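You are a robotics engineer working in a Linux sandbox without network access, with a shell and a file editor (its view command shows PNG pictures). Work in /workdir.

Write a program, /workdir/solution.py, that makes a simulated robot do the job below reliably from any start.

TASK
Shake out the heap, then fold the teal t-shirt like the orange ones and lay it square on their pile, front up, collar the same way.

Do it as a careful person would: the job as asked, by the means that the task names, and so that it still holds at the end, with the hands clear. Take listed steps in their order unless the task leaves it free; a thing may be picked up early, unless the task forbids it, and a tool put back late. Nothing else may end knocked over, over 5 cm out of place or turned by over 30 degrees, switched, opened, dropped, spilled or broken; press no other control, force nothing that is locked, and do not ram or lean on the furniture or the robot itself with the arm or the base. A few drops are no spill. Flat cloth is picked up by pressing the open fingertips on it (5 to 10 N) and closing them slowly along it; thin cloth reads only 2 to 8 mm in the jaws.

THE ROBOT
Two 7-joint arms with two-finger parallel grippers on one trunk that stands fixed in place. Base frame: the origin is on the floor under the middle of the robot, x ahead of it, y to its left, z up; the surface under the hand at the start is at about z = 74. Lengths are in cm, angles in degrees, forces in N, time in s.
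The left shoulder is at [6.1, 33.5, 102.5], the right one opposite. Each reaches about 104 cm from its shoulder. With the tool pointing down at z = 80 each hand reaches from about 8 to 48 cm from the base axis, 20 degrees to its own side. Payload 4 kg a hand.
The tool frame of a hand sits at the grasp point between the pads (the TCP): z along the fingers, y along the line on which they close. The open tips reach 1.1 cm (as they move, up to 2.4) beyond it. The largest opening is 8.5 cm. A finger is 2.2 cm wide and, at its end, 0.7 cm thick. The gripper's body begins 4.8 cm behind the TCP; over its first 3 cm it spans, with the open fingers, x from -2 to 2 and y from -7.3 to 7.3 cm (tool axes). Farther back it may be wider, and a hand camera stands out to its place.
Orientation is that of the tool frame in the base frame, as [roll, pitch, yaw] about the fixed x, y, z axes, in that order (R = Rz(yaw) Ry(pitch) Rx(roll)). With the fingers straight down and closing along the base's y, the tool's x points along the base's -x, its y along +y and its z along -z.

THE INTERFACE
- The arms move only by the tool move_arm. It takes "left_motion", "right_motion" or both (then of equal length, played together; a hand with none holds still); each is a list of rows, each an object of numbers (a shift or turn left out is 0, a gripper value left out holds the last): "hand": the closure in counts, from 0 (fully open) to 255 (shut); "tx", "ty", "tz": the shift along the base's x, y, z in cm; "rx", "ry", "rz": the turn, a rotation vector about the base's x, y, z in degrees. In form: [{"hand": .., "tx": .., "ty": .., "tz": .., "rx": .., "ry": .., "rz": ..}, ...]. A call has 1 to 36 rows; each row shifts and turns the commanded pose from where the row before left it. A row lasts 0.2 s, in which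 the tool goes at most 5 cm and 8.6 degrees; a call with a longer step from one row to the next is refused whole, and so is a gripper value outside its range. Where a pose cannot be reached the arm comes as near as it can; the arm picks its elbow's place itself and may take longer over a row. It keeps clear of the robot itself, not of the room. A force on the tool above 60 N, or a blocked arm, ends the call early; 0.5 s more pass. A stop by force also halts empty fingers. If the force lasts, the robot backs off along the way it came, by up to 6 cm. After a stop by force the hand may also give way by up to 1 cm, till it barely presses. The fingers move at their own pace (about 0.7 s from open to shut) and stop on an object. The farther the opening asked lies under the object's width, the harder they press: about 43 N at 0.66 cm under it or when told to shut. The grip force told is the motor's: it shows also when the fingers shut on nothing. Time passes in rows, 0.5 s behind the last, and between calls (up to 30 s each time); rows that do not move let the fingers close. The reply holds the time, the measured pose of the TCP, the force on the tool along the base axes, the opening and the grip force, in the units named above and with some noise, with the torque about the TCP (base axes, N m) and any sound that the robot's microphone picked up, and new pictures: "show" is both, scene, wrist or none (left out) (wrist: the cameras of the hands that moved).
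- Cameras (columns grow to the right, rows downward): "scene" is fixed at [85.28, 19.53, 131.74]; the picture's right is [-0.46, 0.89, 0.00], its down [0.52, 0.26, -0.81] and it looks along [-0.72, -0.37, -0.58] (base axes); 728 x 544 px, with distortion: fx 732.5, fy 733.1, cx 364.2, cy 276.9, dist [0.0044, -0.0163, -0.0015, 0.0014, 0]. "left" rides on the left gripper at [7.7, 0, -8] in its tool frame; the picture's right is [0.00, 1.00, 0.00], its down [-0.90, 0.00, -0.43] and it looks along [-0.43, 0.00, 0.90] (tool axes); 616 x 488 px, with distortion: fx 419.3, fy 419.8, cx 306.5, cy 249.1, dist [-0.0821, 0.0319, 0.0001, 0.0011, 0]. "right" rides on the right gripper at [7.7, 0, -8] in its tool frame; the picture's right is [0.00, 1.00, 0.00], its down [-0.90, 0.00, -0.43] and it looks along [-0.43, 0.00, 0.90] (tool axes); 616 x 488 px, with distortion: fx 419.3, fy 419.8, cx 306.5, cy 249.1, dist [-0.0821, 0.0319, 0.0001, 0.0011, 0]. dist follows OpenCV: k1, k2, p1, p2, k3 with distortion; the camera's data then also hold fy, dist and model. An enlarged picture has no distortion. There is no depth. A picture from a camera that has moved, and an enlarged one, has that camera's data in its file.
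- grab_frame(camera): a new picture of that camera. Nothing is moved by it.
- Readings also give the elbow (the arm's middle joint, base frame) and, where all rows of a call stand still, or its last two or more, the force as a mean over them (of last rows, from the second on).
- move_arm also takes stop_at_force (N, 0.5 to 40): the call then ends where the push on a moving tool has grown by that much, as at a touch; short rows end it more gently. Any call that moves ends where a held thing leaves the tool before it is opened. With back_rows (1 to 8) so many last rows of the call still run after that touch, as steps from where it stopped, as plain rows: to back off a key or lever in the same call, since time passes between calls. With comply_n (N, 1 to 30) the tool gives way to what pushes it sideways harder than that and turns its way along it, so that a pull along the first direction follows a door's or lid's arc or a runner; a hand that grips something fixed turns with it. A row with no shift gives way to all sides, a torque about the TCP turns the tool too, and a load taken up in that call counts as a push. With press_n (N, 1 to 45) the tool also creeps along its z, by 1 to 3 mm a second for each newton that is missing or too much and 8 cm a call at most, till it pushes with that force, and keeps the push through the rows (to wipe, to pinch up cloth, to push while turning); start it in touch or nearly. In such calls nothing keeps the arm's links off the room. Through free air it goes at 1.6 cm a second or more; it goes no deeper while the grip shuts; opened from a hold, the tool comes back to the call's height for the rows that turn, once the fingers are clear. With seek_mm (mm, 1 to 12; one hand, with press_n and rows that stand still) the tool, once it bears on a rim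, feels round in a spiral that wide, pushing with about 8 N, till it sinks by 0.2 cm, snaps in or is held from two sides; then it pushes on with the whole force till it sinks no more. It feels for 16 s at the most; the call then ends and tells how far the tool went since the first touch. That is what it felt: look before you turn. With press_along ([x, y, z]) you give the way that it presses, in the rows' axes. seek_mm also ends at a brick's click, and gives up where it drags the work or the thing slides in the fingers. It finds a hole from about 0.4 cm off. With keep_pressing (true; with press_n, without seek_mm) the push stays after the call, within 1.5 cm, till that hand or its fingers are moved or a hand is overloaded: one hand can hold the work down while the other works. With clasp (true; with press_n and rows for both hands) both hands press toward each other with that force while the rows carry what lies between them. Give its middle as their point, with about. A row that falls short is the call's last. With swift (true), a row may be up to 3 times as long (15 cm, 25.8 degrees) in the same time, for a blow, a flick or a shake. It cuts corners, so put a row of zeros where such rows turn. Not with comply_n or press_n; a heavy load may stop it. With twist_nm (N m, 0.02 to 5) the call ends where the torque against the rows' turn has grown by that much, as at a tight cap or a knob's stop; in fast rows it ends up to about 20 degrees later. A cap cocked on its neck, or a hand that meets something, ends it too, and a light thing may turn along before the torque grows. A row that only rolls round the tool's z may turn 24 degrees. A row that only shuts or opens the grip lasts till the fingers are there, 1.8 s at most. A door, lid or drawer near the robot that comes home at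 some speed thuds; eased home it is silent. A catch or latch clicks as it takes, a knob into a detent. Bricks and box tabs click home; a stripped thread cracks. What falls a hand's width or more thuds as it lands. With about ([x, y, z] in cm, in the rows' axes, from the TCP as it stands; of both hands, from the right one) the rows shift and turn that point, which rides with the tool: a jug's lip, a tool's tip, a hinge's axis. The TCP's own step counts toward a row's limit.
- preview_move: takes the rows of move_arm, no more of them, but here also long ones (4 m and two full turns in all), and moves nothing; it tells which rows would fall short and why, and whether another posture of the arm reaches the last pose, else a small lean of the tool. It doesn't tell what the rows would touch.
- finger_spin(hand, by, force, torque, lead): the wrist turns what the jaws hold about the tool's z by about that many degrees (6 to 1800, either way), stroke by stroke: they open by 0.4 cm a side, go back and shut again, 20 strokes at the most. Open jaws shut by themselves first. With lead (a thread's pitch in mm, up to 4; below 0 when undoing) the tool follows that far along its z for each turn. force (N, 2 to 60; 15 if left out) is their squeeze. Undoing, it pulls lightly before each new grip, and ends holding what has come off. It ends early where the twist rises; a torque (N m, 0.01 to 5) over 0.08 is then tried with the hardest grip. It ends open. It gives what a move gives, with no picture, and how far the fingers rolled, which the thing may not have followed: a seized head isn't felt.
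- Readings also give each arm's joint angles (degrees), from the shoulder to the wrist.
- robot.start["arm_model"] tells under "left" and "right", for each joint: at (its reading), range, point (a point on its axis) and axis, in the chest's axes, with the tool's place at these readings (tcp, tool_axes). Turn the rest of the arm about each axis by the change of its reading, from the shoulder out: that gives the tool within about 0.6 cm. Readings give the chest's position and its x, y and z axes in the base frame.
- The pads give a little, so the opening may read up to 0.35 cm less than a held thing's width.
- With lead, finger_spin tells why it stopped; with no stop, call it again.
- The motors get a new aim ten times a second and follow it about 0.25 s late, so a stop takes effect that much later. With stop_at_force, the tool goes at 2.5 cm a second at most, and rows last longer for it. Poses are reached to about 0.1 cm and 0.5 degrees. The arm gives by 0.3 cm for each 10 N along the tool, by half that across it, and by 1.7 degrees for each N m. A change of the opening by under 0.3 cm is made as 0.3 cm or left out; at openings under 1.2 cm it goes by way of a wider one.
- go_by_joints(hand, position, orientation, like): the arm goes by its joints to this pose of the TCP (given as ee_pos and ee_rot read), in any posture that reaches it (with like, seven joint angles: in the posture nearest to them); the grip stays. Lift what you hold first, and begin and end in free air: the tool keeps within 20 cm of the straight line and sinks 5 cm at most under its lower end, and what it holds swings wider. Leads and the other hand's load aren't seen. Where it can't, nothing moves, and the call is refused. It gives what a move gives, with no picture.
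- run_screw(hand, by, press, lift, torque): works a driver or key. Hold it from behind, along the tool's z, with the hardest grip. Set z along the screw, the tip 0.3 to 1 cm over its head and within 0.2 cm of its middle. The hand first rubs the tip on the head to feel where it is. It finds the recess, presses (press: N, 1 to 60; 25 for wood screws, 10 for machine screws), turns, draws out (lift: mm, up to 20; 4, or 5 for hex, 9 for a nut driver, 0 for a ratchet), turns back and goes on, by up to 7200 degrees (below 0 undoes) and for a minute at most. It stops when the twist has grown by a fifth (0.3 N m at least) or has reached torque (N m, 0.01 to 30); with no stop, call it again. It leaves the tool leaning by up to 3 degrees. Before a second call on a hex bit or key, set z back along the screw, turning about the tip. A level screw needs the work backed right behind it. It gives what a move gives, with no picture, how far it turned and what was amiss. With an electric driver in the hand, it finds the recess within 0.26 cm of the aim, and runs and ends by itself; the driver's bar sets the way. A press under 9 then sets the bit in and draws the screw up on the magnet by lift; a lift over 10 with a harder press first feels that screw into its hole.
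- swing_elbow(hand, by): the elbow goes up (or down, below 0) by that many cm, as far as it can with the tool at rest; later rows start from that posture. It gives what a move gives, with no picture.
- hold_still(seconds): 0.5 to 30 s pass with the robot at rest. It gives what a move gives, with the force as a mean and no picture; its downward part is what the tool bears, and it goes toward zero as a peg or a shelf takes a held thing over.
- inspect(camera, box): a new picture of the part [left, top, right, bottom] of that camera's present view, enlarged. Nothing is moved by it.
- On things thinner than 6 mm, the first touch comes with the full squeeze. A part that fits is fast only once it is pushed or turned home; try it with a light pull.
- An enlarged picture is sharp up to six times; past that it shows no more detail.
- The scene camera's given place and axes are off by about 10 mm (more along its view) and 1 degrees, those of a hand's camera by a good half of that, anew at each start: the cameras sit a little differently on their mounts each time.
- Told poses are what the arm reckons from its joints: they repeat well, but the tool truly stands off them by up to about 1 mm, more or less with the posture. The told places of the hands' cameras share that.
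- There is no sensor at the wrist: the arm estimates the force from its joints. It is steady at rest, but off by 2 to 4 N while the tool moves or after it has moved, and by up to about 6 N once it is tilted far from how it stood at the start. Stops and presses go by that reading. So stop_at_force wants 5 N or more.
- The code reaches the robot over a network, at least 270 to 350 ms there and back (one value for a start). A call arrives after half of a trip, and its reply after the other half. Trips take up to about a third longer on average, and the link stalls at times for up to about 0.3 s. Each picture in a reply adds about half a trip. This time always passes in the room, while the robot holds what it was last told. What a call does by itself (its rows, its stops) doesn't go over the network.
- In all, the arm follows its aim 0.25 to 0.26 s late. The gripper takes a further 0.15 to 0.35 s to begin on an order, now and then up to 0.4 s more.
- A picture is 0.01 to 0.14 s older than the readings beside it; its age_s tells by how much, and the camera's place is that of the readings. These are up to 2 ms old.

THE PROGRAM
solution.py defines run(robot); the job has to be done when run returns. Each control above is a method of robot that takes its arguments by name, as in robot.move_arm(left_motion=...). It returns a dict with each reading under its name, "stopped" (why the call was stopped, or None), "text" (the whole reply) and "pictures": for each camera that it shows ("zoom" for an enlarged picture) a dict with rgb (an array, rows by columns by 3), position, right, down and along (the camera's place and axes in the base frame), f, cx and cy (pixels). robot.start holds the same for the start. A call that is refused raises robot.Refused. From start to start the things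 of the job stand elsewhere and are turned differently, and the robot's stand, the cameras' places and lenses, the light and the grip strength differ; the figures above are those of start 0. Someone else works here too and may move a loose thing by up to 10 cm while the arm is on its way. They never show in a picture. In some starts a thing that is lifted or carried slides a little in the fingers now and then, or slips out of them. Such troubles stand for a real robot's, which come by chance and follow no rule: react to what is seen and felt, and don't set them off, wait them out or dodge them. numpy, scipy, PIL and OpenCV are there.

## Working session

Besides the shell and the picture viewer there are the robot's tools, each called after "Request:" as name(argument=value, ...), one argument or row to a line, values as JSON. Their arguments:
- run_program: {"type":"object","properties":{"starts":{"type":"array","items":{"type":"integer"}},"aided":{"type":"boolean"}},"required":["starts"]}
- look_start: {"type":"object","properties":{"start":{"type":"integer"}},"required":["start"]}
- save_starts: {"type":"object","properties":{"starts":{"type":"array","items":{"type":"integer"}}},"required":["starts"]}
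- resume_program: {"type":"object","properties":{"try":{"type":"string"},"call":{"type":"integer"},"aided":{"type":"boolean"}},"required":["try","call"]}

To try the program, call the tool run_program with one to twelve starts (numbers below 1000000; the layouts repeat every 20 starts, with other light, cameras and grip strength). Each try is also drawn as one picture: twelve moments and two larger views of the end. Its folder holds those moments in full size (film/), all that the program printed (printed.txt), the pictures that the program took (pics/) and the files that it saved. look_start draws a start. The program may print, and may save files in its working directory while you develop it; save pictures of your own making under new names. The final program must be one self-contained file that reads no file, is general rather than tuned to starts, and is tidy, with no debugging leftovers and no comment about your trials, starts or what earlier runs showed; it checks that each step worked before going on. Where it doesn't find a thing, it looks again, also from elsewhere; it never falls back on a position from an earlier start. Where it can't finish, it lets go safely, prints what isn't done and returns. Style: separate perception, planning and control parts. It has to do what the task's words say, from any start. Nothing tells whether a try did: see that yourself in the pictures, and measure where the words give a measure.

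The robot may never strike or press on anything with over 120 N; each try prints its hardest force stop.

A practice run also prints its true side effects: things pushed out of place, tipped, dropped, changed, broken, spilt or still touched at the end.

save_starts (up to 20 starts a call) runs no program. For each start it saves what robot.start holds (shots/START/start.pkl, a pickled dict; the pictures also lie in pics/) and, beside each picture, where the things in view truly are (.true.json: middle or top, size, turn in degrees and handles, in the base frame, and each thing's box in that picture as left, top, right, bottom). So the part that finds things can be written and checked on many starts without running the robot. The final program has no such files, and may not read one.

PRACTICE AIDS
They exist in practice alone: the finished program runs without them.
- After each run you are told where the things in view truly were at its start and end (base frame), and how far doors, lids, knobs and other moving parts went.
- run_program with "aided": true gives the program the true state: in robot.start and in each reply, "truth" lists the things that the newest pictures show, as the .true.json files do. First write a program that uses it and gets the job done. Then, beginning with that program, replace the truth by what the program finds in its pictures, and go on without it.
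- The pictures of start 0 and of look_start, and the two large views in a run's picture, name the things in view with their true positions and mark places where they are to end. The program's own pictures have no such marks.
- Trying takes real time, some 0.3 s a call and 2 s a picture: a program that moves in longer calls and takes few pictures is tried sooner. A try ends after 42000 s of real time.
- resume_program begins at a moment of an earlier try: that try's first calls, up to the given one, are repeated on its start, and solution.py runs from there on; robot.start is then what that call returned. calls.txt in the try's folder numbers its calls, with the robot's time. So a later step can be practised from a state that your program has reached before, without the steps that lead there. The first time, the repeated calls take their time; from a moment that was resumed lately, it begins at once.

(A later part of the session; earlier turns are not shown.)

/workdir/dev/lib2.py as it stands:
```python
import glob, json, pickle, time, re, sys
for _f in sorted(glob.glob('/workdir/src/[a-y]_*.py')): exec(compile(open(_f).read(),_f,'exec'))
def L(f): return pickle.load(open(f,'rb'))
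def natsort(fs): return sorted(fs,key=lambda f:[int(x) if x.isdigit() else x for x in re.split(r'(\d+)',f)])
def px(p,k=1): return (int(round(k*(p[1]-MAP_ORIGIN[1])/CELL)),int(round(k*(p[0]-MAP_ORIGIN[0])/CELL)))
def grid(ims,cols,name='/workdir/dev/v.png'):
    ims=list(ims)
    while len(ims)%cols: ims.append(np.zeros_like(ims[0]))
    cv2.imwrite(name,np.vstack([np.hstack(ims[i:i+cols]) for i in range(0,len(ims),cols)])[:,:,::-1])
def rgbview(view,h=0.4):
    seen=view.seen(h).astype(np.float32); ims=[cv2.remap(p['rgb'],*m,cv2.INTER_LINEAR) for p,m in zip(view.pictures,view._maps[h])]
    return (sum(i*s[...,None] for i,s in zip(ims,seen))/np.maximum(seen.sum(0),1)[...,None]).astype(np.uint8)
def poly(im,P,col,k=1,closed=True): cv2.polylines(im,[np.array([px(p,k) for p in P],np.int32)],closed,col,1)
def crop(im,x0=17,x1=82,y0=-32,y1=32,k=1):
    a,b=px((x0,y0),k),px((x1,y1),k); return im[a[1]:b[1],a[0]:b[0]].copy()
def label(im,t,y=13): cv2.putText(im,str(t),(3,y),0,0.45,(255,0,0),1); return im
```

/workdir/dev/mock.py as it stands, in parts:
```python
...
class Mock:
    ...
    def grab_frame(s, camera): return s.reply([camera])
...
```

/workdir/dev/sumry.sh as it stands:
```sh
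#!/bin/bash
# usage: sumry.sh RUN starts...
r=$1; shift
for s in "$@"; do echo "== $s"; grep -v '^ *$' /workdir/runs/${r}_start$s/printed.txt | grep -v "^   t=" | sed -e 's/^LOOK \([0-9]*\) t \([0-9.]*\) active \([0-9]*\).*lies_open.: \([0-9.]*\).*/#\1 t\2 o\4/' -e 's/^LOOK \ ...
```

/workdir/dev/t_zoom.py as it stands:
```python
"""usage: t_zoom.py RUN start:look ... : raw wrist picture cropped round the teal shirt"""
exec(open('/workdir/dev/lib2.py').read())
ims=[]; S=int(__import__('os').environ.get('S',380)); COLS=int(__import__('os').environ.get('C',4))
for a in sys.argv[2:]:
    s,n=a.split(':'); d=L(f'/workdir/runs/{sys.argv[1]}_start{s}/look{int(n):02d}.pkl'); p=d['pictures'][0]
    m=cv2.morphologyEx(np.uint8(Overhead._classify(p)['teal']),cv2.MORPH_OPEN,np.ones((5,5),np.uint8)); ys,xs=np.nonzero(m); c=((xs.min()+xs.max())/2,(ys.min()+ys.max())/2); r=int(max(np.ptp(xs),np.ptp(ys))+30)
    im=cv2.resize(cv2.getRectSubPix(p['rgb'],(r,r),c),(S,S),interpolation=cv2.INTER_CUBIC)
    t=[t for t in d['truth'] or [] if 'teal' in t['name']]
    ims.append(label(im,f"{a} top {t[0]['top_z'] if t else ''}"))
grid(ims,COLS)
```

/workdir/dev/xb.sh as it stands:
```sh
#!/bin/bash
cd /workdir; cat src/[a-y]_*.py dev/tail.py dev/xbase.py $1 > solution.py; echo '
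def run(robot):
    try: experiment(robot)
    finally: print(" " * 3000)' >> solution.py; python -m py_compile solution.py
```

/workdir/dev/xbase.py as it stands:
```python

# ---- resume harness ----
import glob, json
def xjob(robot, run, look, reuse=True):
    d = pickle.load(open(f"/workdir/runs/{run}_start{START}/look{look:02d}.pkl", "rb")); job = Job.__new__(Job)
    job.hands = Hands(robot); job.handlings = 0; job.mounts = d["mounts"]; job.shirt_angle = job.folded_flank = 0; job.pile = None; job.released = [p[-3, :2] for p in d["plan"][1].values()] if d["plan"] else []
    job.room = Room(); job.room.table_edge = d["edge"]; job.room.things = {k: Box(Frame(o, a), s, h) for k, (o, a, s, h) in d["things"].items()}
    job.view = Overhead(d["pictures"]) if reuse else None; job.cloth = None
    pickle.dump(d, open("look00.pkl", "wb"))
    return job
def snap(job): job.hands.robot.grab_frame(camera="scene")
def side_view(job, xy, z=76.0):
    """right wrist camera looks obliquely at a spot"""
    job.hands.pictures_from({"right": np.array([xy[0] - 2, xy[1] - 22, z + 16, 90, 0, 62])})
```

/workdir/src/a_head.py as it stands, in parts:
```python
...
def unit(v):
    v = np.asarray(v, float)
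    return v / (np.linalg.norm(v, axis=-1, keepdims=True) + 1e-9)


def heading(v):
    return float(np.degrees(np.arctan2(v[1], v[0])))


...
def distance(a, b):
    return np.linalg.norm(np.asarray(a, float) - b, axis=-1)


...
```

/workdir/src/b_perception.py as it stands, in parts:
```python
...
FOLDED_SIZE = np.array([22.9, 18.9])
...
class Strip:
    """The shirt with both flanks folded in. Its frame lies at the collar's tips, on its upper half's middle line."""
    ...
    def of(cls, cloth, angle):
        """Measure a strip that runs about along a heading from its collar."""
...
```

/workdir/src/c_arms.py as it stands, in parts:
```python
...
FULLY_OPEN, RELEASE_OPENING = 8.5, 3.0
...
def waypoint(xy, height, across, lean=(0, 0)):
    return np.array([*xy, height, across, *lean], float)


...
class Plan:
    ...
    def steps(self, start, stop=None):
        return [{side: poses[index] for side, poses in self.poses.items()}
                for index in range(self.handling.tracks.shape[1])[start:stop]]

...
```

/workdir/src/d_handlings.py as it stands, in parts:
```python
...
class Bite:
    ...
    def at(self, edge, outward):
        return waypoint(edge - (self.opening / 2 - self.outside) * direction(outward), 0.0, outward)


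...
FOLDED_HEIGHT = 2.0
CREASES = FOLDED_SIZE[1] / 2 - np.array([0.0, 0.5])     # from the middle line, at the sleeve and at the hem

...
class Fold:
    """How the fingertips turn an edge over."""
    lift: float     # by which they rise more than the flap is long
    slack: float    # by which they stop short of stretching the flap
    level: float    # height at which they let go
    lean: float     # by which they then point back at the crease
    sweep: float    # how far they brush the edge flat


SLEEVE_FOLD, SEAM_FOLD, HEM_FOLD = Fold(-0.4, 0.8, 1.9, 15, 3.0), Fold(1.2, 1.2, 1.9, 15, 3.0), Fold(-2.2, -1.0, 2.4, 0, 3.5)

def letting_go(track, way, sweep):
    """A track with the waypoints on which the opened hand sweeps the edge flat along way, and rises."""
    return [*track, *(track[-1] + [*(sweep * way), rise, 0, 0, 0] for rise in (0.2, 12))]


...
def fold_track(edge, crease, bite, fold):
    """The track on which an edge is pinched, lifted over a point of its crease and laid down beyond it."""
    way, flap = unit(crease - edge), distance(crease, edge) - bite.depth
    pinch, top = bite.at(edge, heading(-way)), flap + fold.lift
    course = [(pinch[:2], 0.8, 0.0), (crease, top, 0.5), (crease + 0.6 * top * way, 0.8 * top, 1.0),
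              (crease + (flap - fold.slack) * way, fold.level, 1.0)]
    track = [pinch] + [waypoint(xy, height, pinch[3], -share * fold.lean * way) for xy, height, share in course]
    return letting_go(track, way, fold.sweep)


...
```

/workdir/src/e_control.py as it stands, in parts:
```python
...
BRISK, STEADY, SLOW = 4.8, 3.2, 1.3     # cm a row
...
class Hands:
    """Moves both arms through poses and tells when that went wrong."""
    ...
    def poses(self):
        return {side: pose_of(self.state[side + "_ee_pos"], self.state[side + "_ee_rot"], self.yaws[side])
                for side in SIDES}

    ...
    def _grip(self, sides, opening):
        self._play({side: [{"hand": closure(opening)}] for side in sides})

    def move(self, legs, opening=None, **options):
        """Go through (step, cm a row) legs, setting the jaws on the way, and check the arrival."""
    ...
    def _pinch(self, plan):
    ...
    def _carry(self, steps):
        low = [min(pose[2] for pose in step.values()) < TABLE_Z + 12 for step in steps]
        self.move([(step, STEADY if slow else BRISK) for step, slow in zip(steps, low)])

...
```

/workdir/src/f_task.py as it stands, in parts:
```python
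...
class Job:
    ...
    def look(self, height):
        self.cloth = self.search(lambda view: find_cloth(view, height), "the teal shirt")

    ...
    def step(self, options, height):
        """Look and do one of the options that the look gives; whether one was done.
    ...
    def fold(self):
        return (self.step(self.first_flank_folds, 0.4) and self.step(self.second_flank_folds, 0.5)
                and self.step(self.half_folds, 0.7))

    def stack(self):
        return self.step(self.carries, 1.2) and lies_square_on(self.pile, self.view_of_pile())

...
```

View /workdir/dev/v.png

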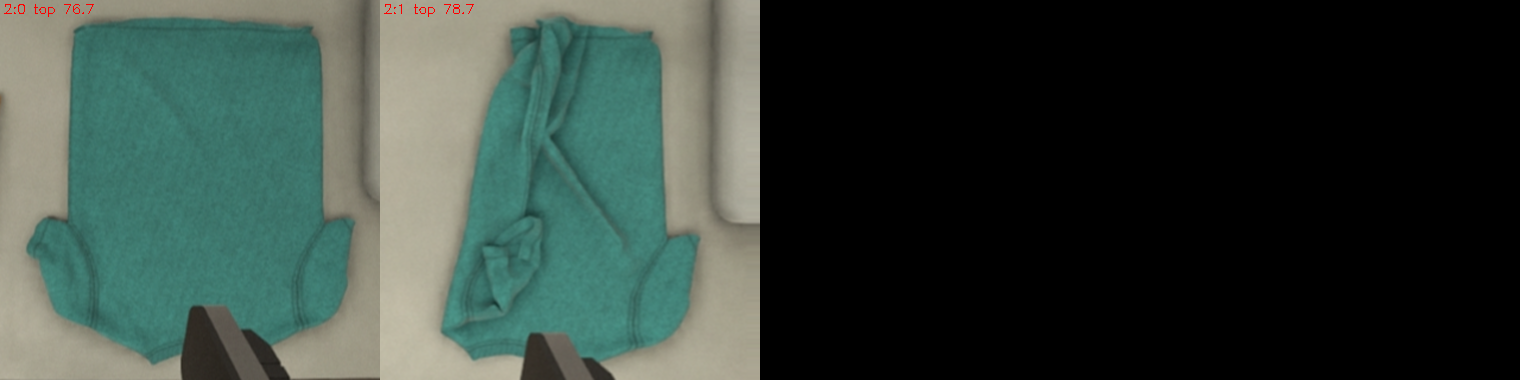

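```bash
cd /workdir && cat > dev/x1.py <<'EOF'
def staged(self, plan):
    self._pinch(plan)
    self.robot.grab_frame(camera="right")
    self._carry(plan.steps(1, -2))
    self.robot.grab_frame(camera="right")
    self._grip(plan.poses, RELEASE_OPENING)
    self.robot.grab_frame(camera="right")
    a, b = plan.steps(-2)
    self.move([(a, SLOW)]); self.robot.grab_frame(camera="right")
    self.move([({s: (2 * a[s] + b[s]) / 3 for s in a}, BRISK)]); self.robot.grab_frame(camera="right")
    self.move([(b, BRISK)]); self.robot.grab_frame(camera="right")
def experiment(robot):
    SCENE[0] = False
    Hands.perform = staged
    job = xjob(robot, "015", 7)
    job.step(job.first_flank_folds, 0.4); job.look(0.5)
EOF
dev/xb.sh dev/x1.py
```

```text
(no output)
```

Request:
resume_program(
  try="015_start2",
  call=56,
  aided=true,
)

```text
start 2: the program ran to its end; ended at 224 s after 16 calls; force stops 0; side effects: none; picture: runs/018_start2/film.png
truly, at the start (base frame, cm): teal t-shirt middle [53.8, -4.1, 77.2], its own corners (two of the hem, then the upper outer ends) [[45.9, -4.5, 74.1], [53.1, -3.7, 74.1], [58.7, -13.9, 74.1], [48.3, 3.6, 74.1]], the middle of its top edge [62.2, -6.3, 74.5], 21% lying open; folded orange t-shirt middle [51.0, 30.9, 78.0], turned -97.0 degrees; laundry tub middle [67.3, -38.4, 78.2], turned -91.0 degrees; folded orange t-shirt middle [51.6, 31.4, 75.9], turned -99.0 degrees; laundry board middle [51.5, 31.3, 74.4], turned -98.0 degrees
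truly, at the end (base frame, cm): teal t-shirt middle [52.3, -8.5, 74.7], its own corners (two of the hem, then the upper outer ends) [[72.2, -2.6, 76.3], [74.7, -20.4, 74.2], [44.1, -21.5, 74.1], [44.4, -1.2, 76.0]], the middle of its top edge [32.8, -5.8, 74.2], 71% lying open
```

```bash
cd /workdir; ls runs/018_start2/pics/*.png; cat > dev/pics.py <<'EOF'
"""usage: pics.py RUN_start pattern cols scale"""
import sys,glob,cv2,numpy as np
fs=sorted(glob.glob(f'/workdir/runs/{sys.argv[1]}/pics/{sys.argv[2]}.png')); C=int(sys.argv[3]); K=float(sys.argv[4])
ims=[cv2.putText(cv2.resize(cv2.imread(f),(int(616*K),int(488*K)),interpolation=cv2.INTER_AREA),f.split('/')[-1],(3,14),0,0.5,(0,0,255),1) for f in fs]
while len(ims)%C: ims.append(ims[0]*0)
cv2.imwrite('/workdir/dev/v.png',np.vstack([np.hstack(ims[i:i+C]) for i in range(0,len(ims),C)]))
EOF
python dev/pics.py 018_start2 '*right' 4 0.62
```

```text
runs/018_start2/pics/081_left.png
runs/018_start2/pics/081_right.png
runs/018_start2/pics/086_right.png
runs/018_start2/pics/088_right.png
runs/018_start2/pics/090_right.png
runs/018_start2/pics/092_right.png
runs/018_start2/pics/094_right.png
runs/018_start2/pics/097_right.png
runs/018_start2/pics/098_left.png
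runs/018_start2/pics/098_right.png
```

View /workdir/dev/v.png

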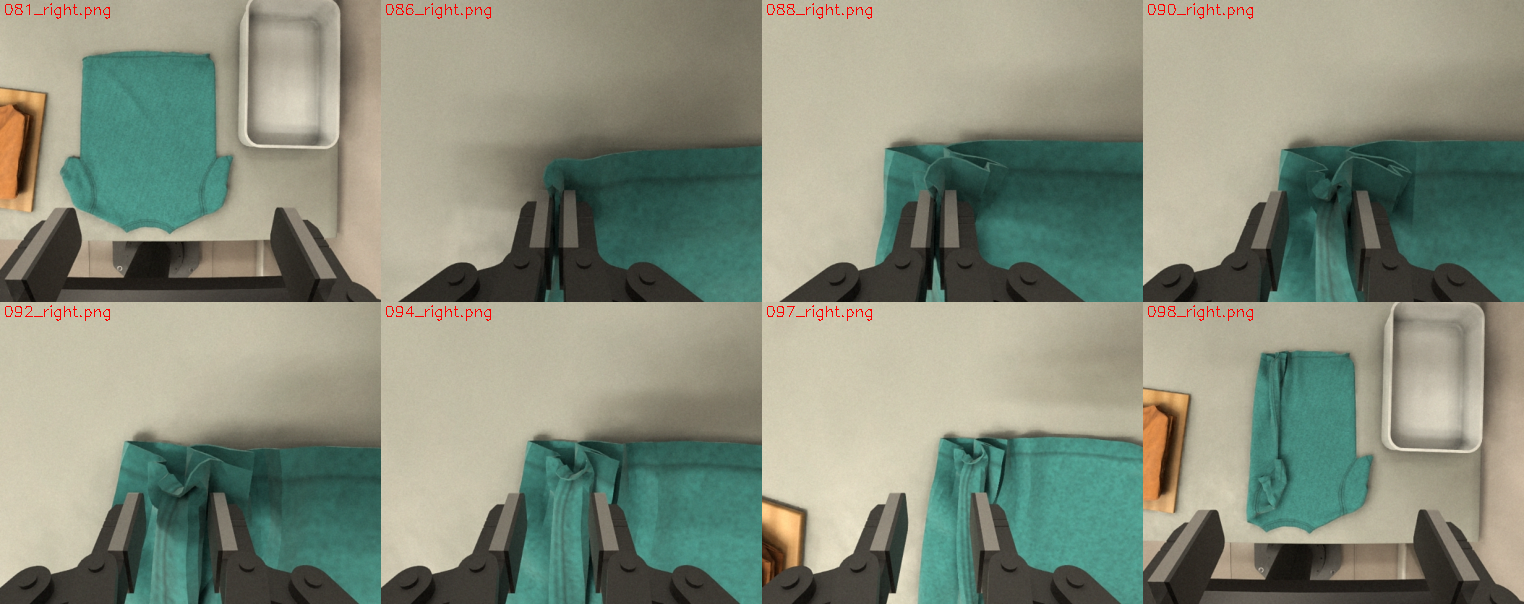

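```bash
cd /workdir && cat > dev/x1.py <<'EOF'
def staged(self, plan):
    side = max(plan.poses, key=lambda s: plan.poses[s][0, 0])
    self._pinch(plan)
    self._carry(plan.steps(1, -2))
    self.robot.grab_frame(camera=side)
    self._grip(plan.poses, RELEASE_OPENING)
    self.robot.grab_frame(camera=side)
    a, b = plan.steps(-2)
    self.move([(a, SLOW)]); self.robot.grab_frame(camera=side)
    self.move([(b, BRISK)])
def experiment(robot):
    global SLEEVE_FOLD, SEAM_FOLD
    SCENE[0] = False
    Hands.perform = staged
    SLEEVE_FOLD, SEAM_FOLD = Fold(-0.2, 0.8, 2.6, 0, 3.0), Fold(1.2, -0.2, 2.6, 0, 2.0)
    job = xjob(robot, "015", 7)
    job.step(job.first_flank_folds, 0.4) and job.step(job.second_flank_folds, 0.5)
    job.look(0.7); st = Strip.of(job.cloth, job.shirt_angle); print("strip", st.hem_offset, st.widths.round(1))
EOF
dev/xb.sh dev/x1.py; cat > dev/pics.py <<'EOF'
"""usage: pics.py RUN_start pattern cols scale"""
import sys,glob,cv2,numpy as np
fs=sorted(glob.glob(f'/workdir/runs/{sys.argv[1]}/pics/{sys.argv[2]}.png')); C=int(sys.argv[3]); K=float(sys.argv[4])
fs=[f for f in fs if not (f.endswith('right.png') and f.replace('right','left') in fs)][int(sys.argv[5]) if len(sys.argv)>5 else 0:]
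ims=[cv2.putText(cv2.resize(cv2.imread(f),(int(616*K),int(488*K)),interpolation=cv2.INTER_AREA),f.split('/')[-1],(3,14),0,0.5,(0,0,255),1) for f in fs]
while len(ims)%C: ims.append(ims[0]*0)
cv2.imwrite('/workdir/dev/v.png',np.vstack([np.hstack(ims[i:i+C]) for i in range(0,len(ims),C)]))
EOF
```

```text
(no output)
```

Request:
resume_program(
  try="015_start2",
  call=56,
  aided=true,
)

```text
start 2: the program ran to its end; ended at 246 s after 24 calls; force stops 0; side effects: none; picture: runs/019_start2/film.png
truly, at the start (base frame, cm): teal t-shirt middle [53.8, -4.1, 77.2], its own corners (two of the hem, then the upper outer ends) [[45.9, -4.5, 74.1], [53.1, -3.7, 74.1], [58.7, -13.9, 74.1], [48.3, 3.6, 74.1]], the middle of its top edge [62.2, -6.3, 74.5], 21% lying open; folded orange t-shirt middle [51.0, 30.9, 78.0], turned -97.0 degrees; laundry tub middle [67.3, -38.4, 78.2], turned -91.0 degrees; folded orange t-shirt middle [51.6, 31.4, 75.9], turned -99.0 degrees; laundry board middle [51.5, 31.3, 74.4], turned -98.0 degrees
truly, at the end (base frame, cm): teal t-shirt middle [52.4, -7.1, 74.8], its own corners (two of the hem, then the upper outer ends) [[72.2, -4.9, 75.6], [74.9, -10.1, 76.4], [43.7, -12.4, 75.9], [44.1, -3.0, 76.1]], the middle of its top edge [32.8, -7.5, 74.2], 50% lying open
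```

```bash
cd /workdir; dev/sumry.sh 019 2; python dev/pics.py 019_start2 '*' 4 0.62 1
```

```text
== 2
   fit sc190 at [30.6 -6.5] a-0.3 body 0.99 extra 14 up False    edges [17.9 19.1 21.3 20.7 16.4 16.2 16.2 16.  15.9 16.1 15.9] [17.9 18.9 19.2 20.  16.2 16.  16.  16.  16.  15.9 15.5] ok
#1 t221.1 o0.71    fit sc127 at [31.3 -5.8] a0.3 body 0.96 extra 12 up False    edges [9.  9.  9.  8.8 8.7 8.7 8.7 8.7 8.5 8.3 8.1] [18.2 19.  19.4 20.2 16.1 16.1 15.9 15.9 15.7 15.5 15.3] ok
#2 t244.1 o0.5 strip 0.30258300375042735 [18.  17.6 17.6 17.4 17.6 17.6 17.4 17.  16.6 16.2 16. ] 
```

View /workdir/dev/v.png

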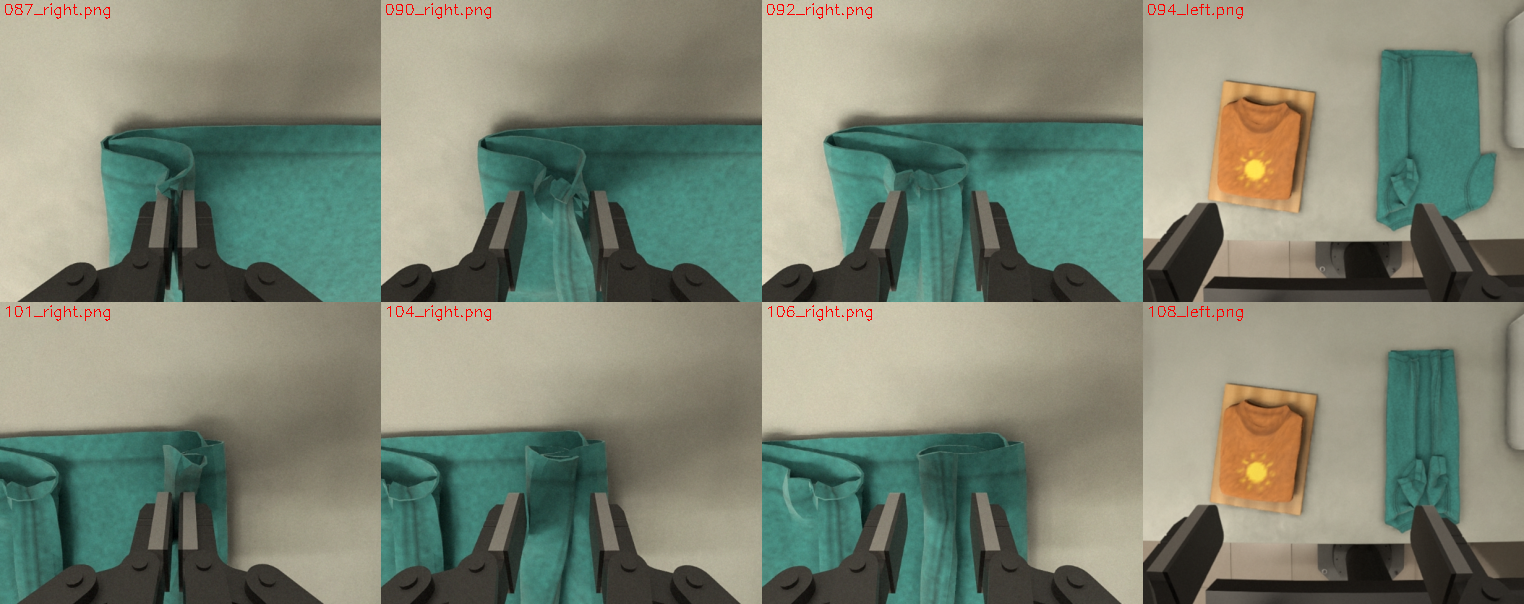

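```bash
cd /workdir && python - <<'EOF'
s=open('src/d_handlings.py').read()
def rep(a,b):
    global s
    assert s.count(a)==1,a
    s=s.replace(a,b)
rep('''    lean: float     # by which they then point back at the crease
''','')
rep('SLEEVE_FOLD, SEAM_FOLD, HEM_FOLD = Fold(-0.4, 0.8, 1.9, 15, 3.0), Fold(1.2, 1.2, 1.9, 15, 3.0), Fold(-2.2, -1.0, 2.4, 0, 3.5)',
    'SLEEVE_FOLD, SEAM_FOLD, HEM_FOLD = Fold(-0.2, 0.8, 2.6, 3.0), Fold(1.3, -0.3, 2.6, 2.0), Fold(-1.5, -1.8, 3.4, 3.0)')
rep('''    way, flap = unit(crease - edge), distance(crease, edge) - bite.depth
    pinch, top = bite.at(edge, heading(-way)), flap + fold.lift
    course = [(pinch[:2], 0.8, 0.0), (crease, top, 0.5), (crease + 0.6 * top * way, 0.8 * top, 1.0),
              (crease + (flap - fold.slack) * way, fold.level, 1.0)]
    track = [pinch] + [waypoint(xy, height, pinch[3], -share * fold.lean * way) for xy, height, share in course]
    return letting_go(track, way, fold.sweep)
''','''    way = unit(crease - edge)
    pinch, hinge = bite.at(edge, heading(-way)), crease - BEND * way
    flap = distance(hinge, edge) - bite.depth
    top = flap + fold.lift
    course = [(pinch[:2], 0.8), (hinge, top), (hinge + 0.6 * top * way, 0.8 * top), (hinge + (flap - fold.slack) * way, fold.level)]
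    return letting_go([pinch] + [waypoint(xy, height, pinch[3]) for xy, height in course], way, fold.sweep)
''')
rep('CREASES = FOLDED_SIZE[1] / 2 - np.array([0.0, 0.5])     # from the middle line, at the sleeve and at the hem',
    'CREASES = FOLDED_SIZE[1] / 2 - np.array([0.25, 0.8])    # from the middle line, at the sleeve and at the hem\nBEND = 0.6      # what a crease takes up of the cloth')
open('src/d_handlings.py','w').write(s)
EOF
cat > dev/x1.py <<'EOF'
_pf = Hands.perform
def staged(self, plan):
    if "flank" in plan.handling.name: return _pf(self, plan)
    def g():
        self.robot.grab_frame(camera="left"); r = self.robot.inspect(camera="scene", box=self.box)
    self.box = [200, 120, 520, 360] if "half" in plan.handling.name else [330, 120, 728, 420]
    self._pinch(plan); g()
    n = plan.handling.hanging or 2
    self._carry(plan.steps(1, n + 1)); g()
    self._carry(plan.steps(n + 1, -2)); g()
    self._grip(plan.poses, RELEASE_OPENING)
    a, b = plan.steps(-2)
    self.move([(a, SLOW)]); g()
    self.move([(b, BRISK)])
def experiment(robot):
    SCENE[0] = False
    Hands.perform = staged
    job = xjob(robot, "015", 7)
    job.fold() and job.stack()
EOF
dev/xb.sh dev/x1.py
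```

```text
(no output)
```

Request:
resume_program(
  try="015_start2",
  call=56,
  aided=true,
)

```text
start 2: the program ran to its end; ended at 307 s after 56 calls; force stops 0; side effects: none; picture: runs/020_start2/film.png
truly, at the start (base frame, cm): teal t-shirt middle [53.8, -4.1, 77.2], its own corners (two of the hem, then the upper outer ends) [[45.9, -4.5, 74.1], [53.1, -3.7, 74.1], [58.7, -13.9, 74.1], [48.3, 3.6, 74.1]], the middle of its top edge [62.2, -6.3, 74.5], 21% lying open; folded orange t-shirt middle [51.0, 30.9, 78.0], turned -97.0 degrees; laundry tub middle [67.3, -38.4, 78.2], turned -91.0 degrees; folded orange t-shirt middle [51.6, 31.4, 75.9], turned -99.0 degrees; laundry board middle [51.5, 31.3, 74.4], turned -98.0 degrees
truly, at the end (base frame, cm): teal t-shirt middle [50.6, 31.0, 80.4], its own corners (two of the hem, then the upper outer ends) [[60.8, 34.2, 80.7], [58.0, 26.2, 79.7], [52.4, 26.3, 80.2], [53.1, 35.5, 80.5]], the middle of its top edge [61.9, 28.3, 79.1], 28% lying open; folded orange t-shirt middle [50.9, 30.9, 78.0], turned -97.0 degrees; folded orange t-shirt middle [51.6, 31.4, 75.9], turned -99.0 degrees; laundry board middle [51.5, 31.3, 74.4], turned -98.0 degrees
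```

```bash
cd /workdir; dev/sumry.sh 020 2; python dev/pics.py 020_start2 '*' 5 0.5 2
```

```text
== 2
   fit sc190 at [30.6 -6.5] a-0.3 body 0.99 extra 14 up False    edges [17.9 19.1 21.3 20.7 16.4 16.2 16.2 16.  15.9 16.1 15.9] [17.9 18.9 19.2 20.  16.2 16.  16.  16.  16.  15.9 15.5] DO fold a flank ok
#1 t215.1 o0.73    fit sc127 at [31.3 -5.7] a-0.1 body 0.96 extra 12 up False    edges [9.5 9.5 9.1 9.1 9.1 9.1 9.1 9.1 8.9 8.7 8.5] [18.2 19.1 19.3 20.1 16.1 16.1 15.9 15.9 15.7 15.7 15.3] DO fold a flank ok
#2 t235.6 o0.51    strip [31.8 -6.6] -0.6 len 43.6 off -0.3 hem 0.3 [18.4 18.2 17.6 17.8 17.8 17.7 17.6 17.4 17.  16.5 16.2] ok
#3 t264.2 o0.26    packet [43.2 -5.8] 178.9 [21.7 19. ] fill 0.91
#4 t271.3 o0.26 ok
#5 t300.8 o0.28
#6 t306.9 o0.28 FINAL True turn -1.7 size [22.7 19. ] over [ 0.5 -0.  -0.4  0.1] fill 0.91 
```

View /workdir/dev/v.png

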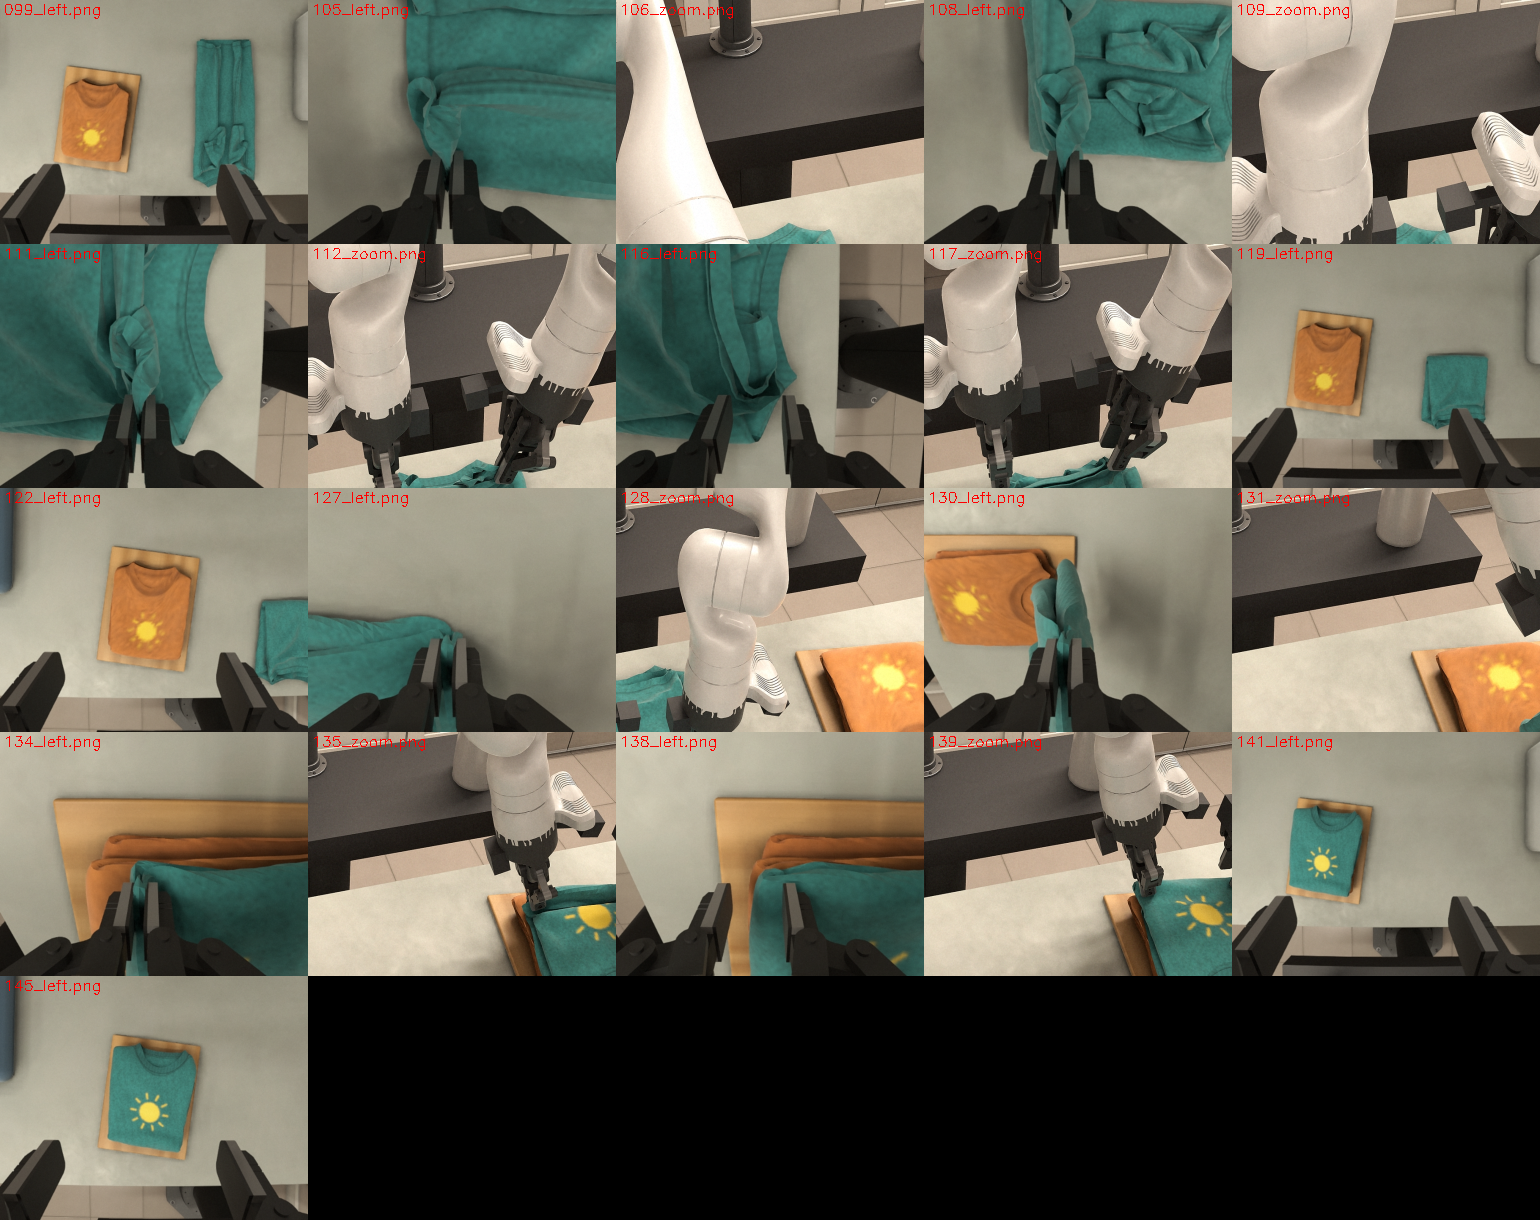

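```bash
cd /workdir && python dev/t_zoom.py 020 2:1 2:2 2:3 2:6 && cp dev/v.png dev/v1.png && K=0.7 C=6 python dev/t_fit.py '015.* stretch' | cut -c1-110
```

```text
015/1:04     stretch   area  925 sc  92 a   94 neckerr  0.4 extra   6 [15.0, -15.0]T
015/1:08     stretch   area  948 sc 125 a -144 neckerr  0.3 extra   2 [18.0, -15.0]T
015/1:11     stretch   area  750 sc  79 a  179 neckerr 26.8 extra  62 [12.0, -18.0]T
015/1:14     stretch   area  586 sc  67 a -178 neckerr 18.0 extra  45
015/1:17     stretch   area  697 sc  91 a -120 neckerr  0.3 extra  34
015/1:19     stretch   area  800 sc 102 a  126 neckerr  0.6 extra   9 [15.0, -18.0]T
015/2:04     stretch   area  772 sc 100 a  135 neckerr  0.8 extra   9 [15.0, -18.0]T
015/2:10     stretch   area  720 sc  95 a -113 neckerr  0.2 extra  18 [18.0, -11.0]T
015/2:15     stretch   area  715 sc  89 a -108 neckerr  0.3 extra   9 [18.0, -9.0]T
015/3:04     stretch   area  705 sc  84 a  137 neckerr  2.6 extra  14 [15.0, -18.0]T
015/3:07     stretch   area  927 sc 121 a -137 neckerr  0.4 extra   8 [18.0, -15.0]T
015/4:04     stretch   area  631 sc  66 a  120 neckerr  5.1 extra   4
015/4:06     stretch   area  950 sc 122 a -138 neckerr  0.7 extra   6 [18.0, -15.0]T
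015/5:04     stretch   area  890 sc  98 a  -33 neckerr 28.6 extra  11 [12.0, -12.0]H
015/5:06     stretch   area  757 sc  79 a   80 neckerr 38.9 extra  31
015/5:08     stretch   area  843 sc  94 a  -86 neckerr  4.4 extra   2
015/5:10     stretch   area 1098 sc 126 a  -19 neckerr 12.8 extra   7 [13.0, -13.0]H
015/5:19     stretch   area  702 sc  73 a  110 neckerr 10.8 extra  53 [13.0, -18.0]T
015/13:04    stretch   area  557 sc  58 a  152 neckerr  1.1 extra  28
015/13:06    stretch   area  960 sc 130 a  135 neckerr  0.2 extra   6 [15.0, -18.0]T
```

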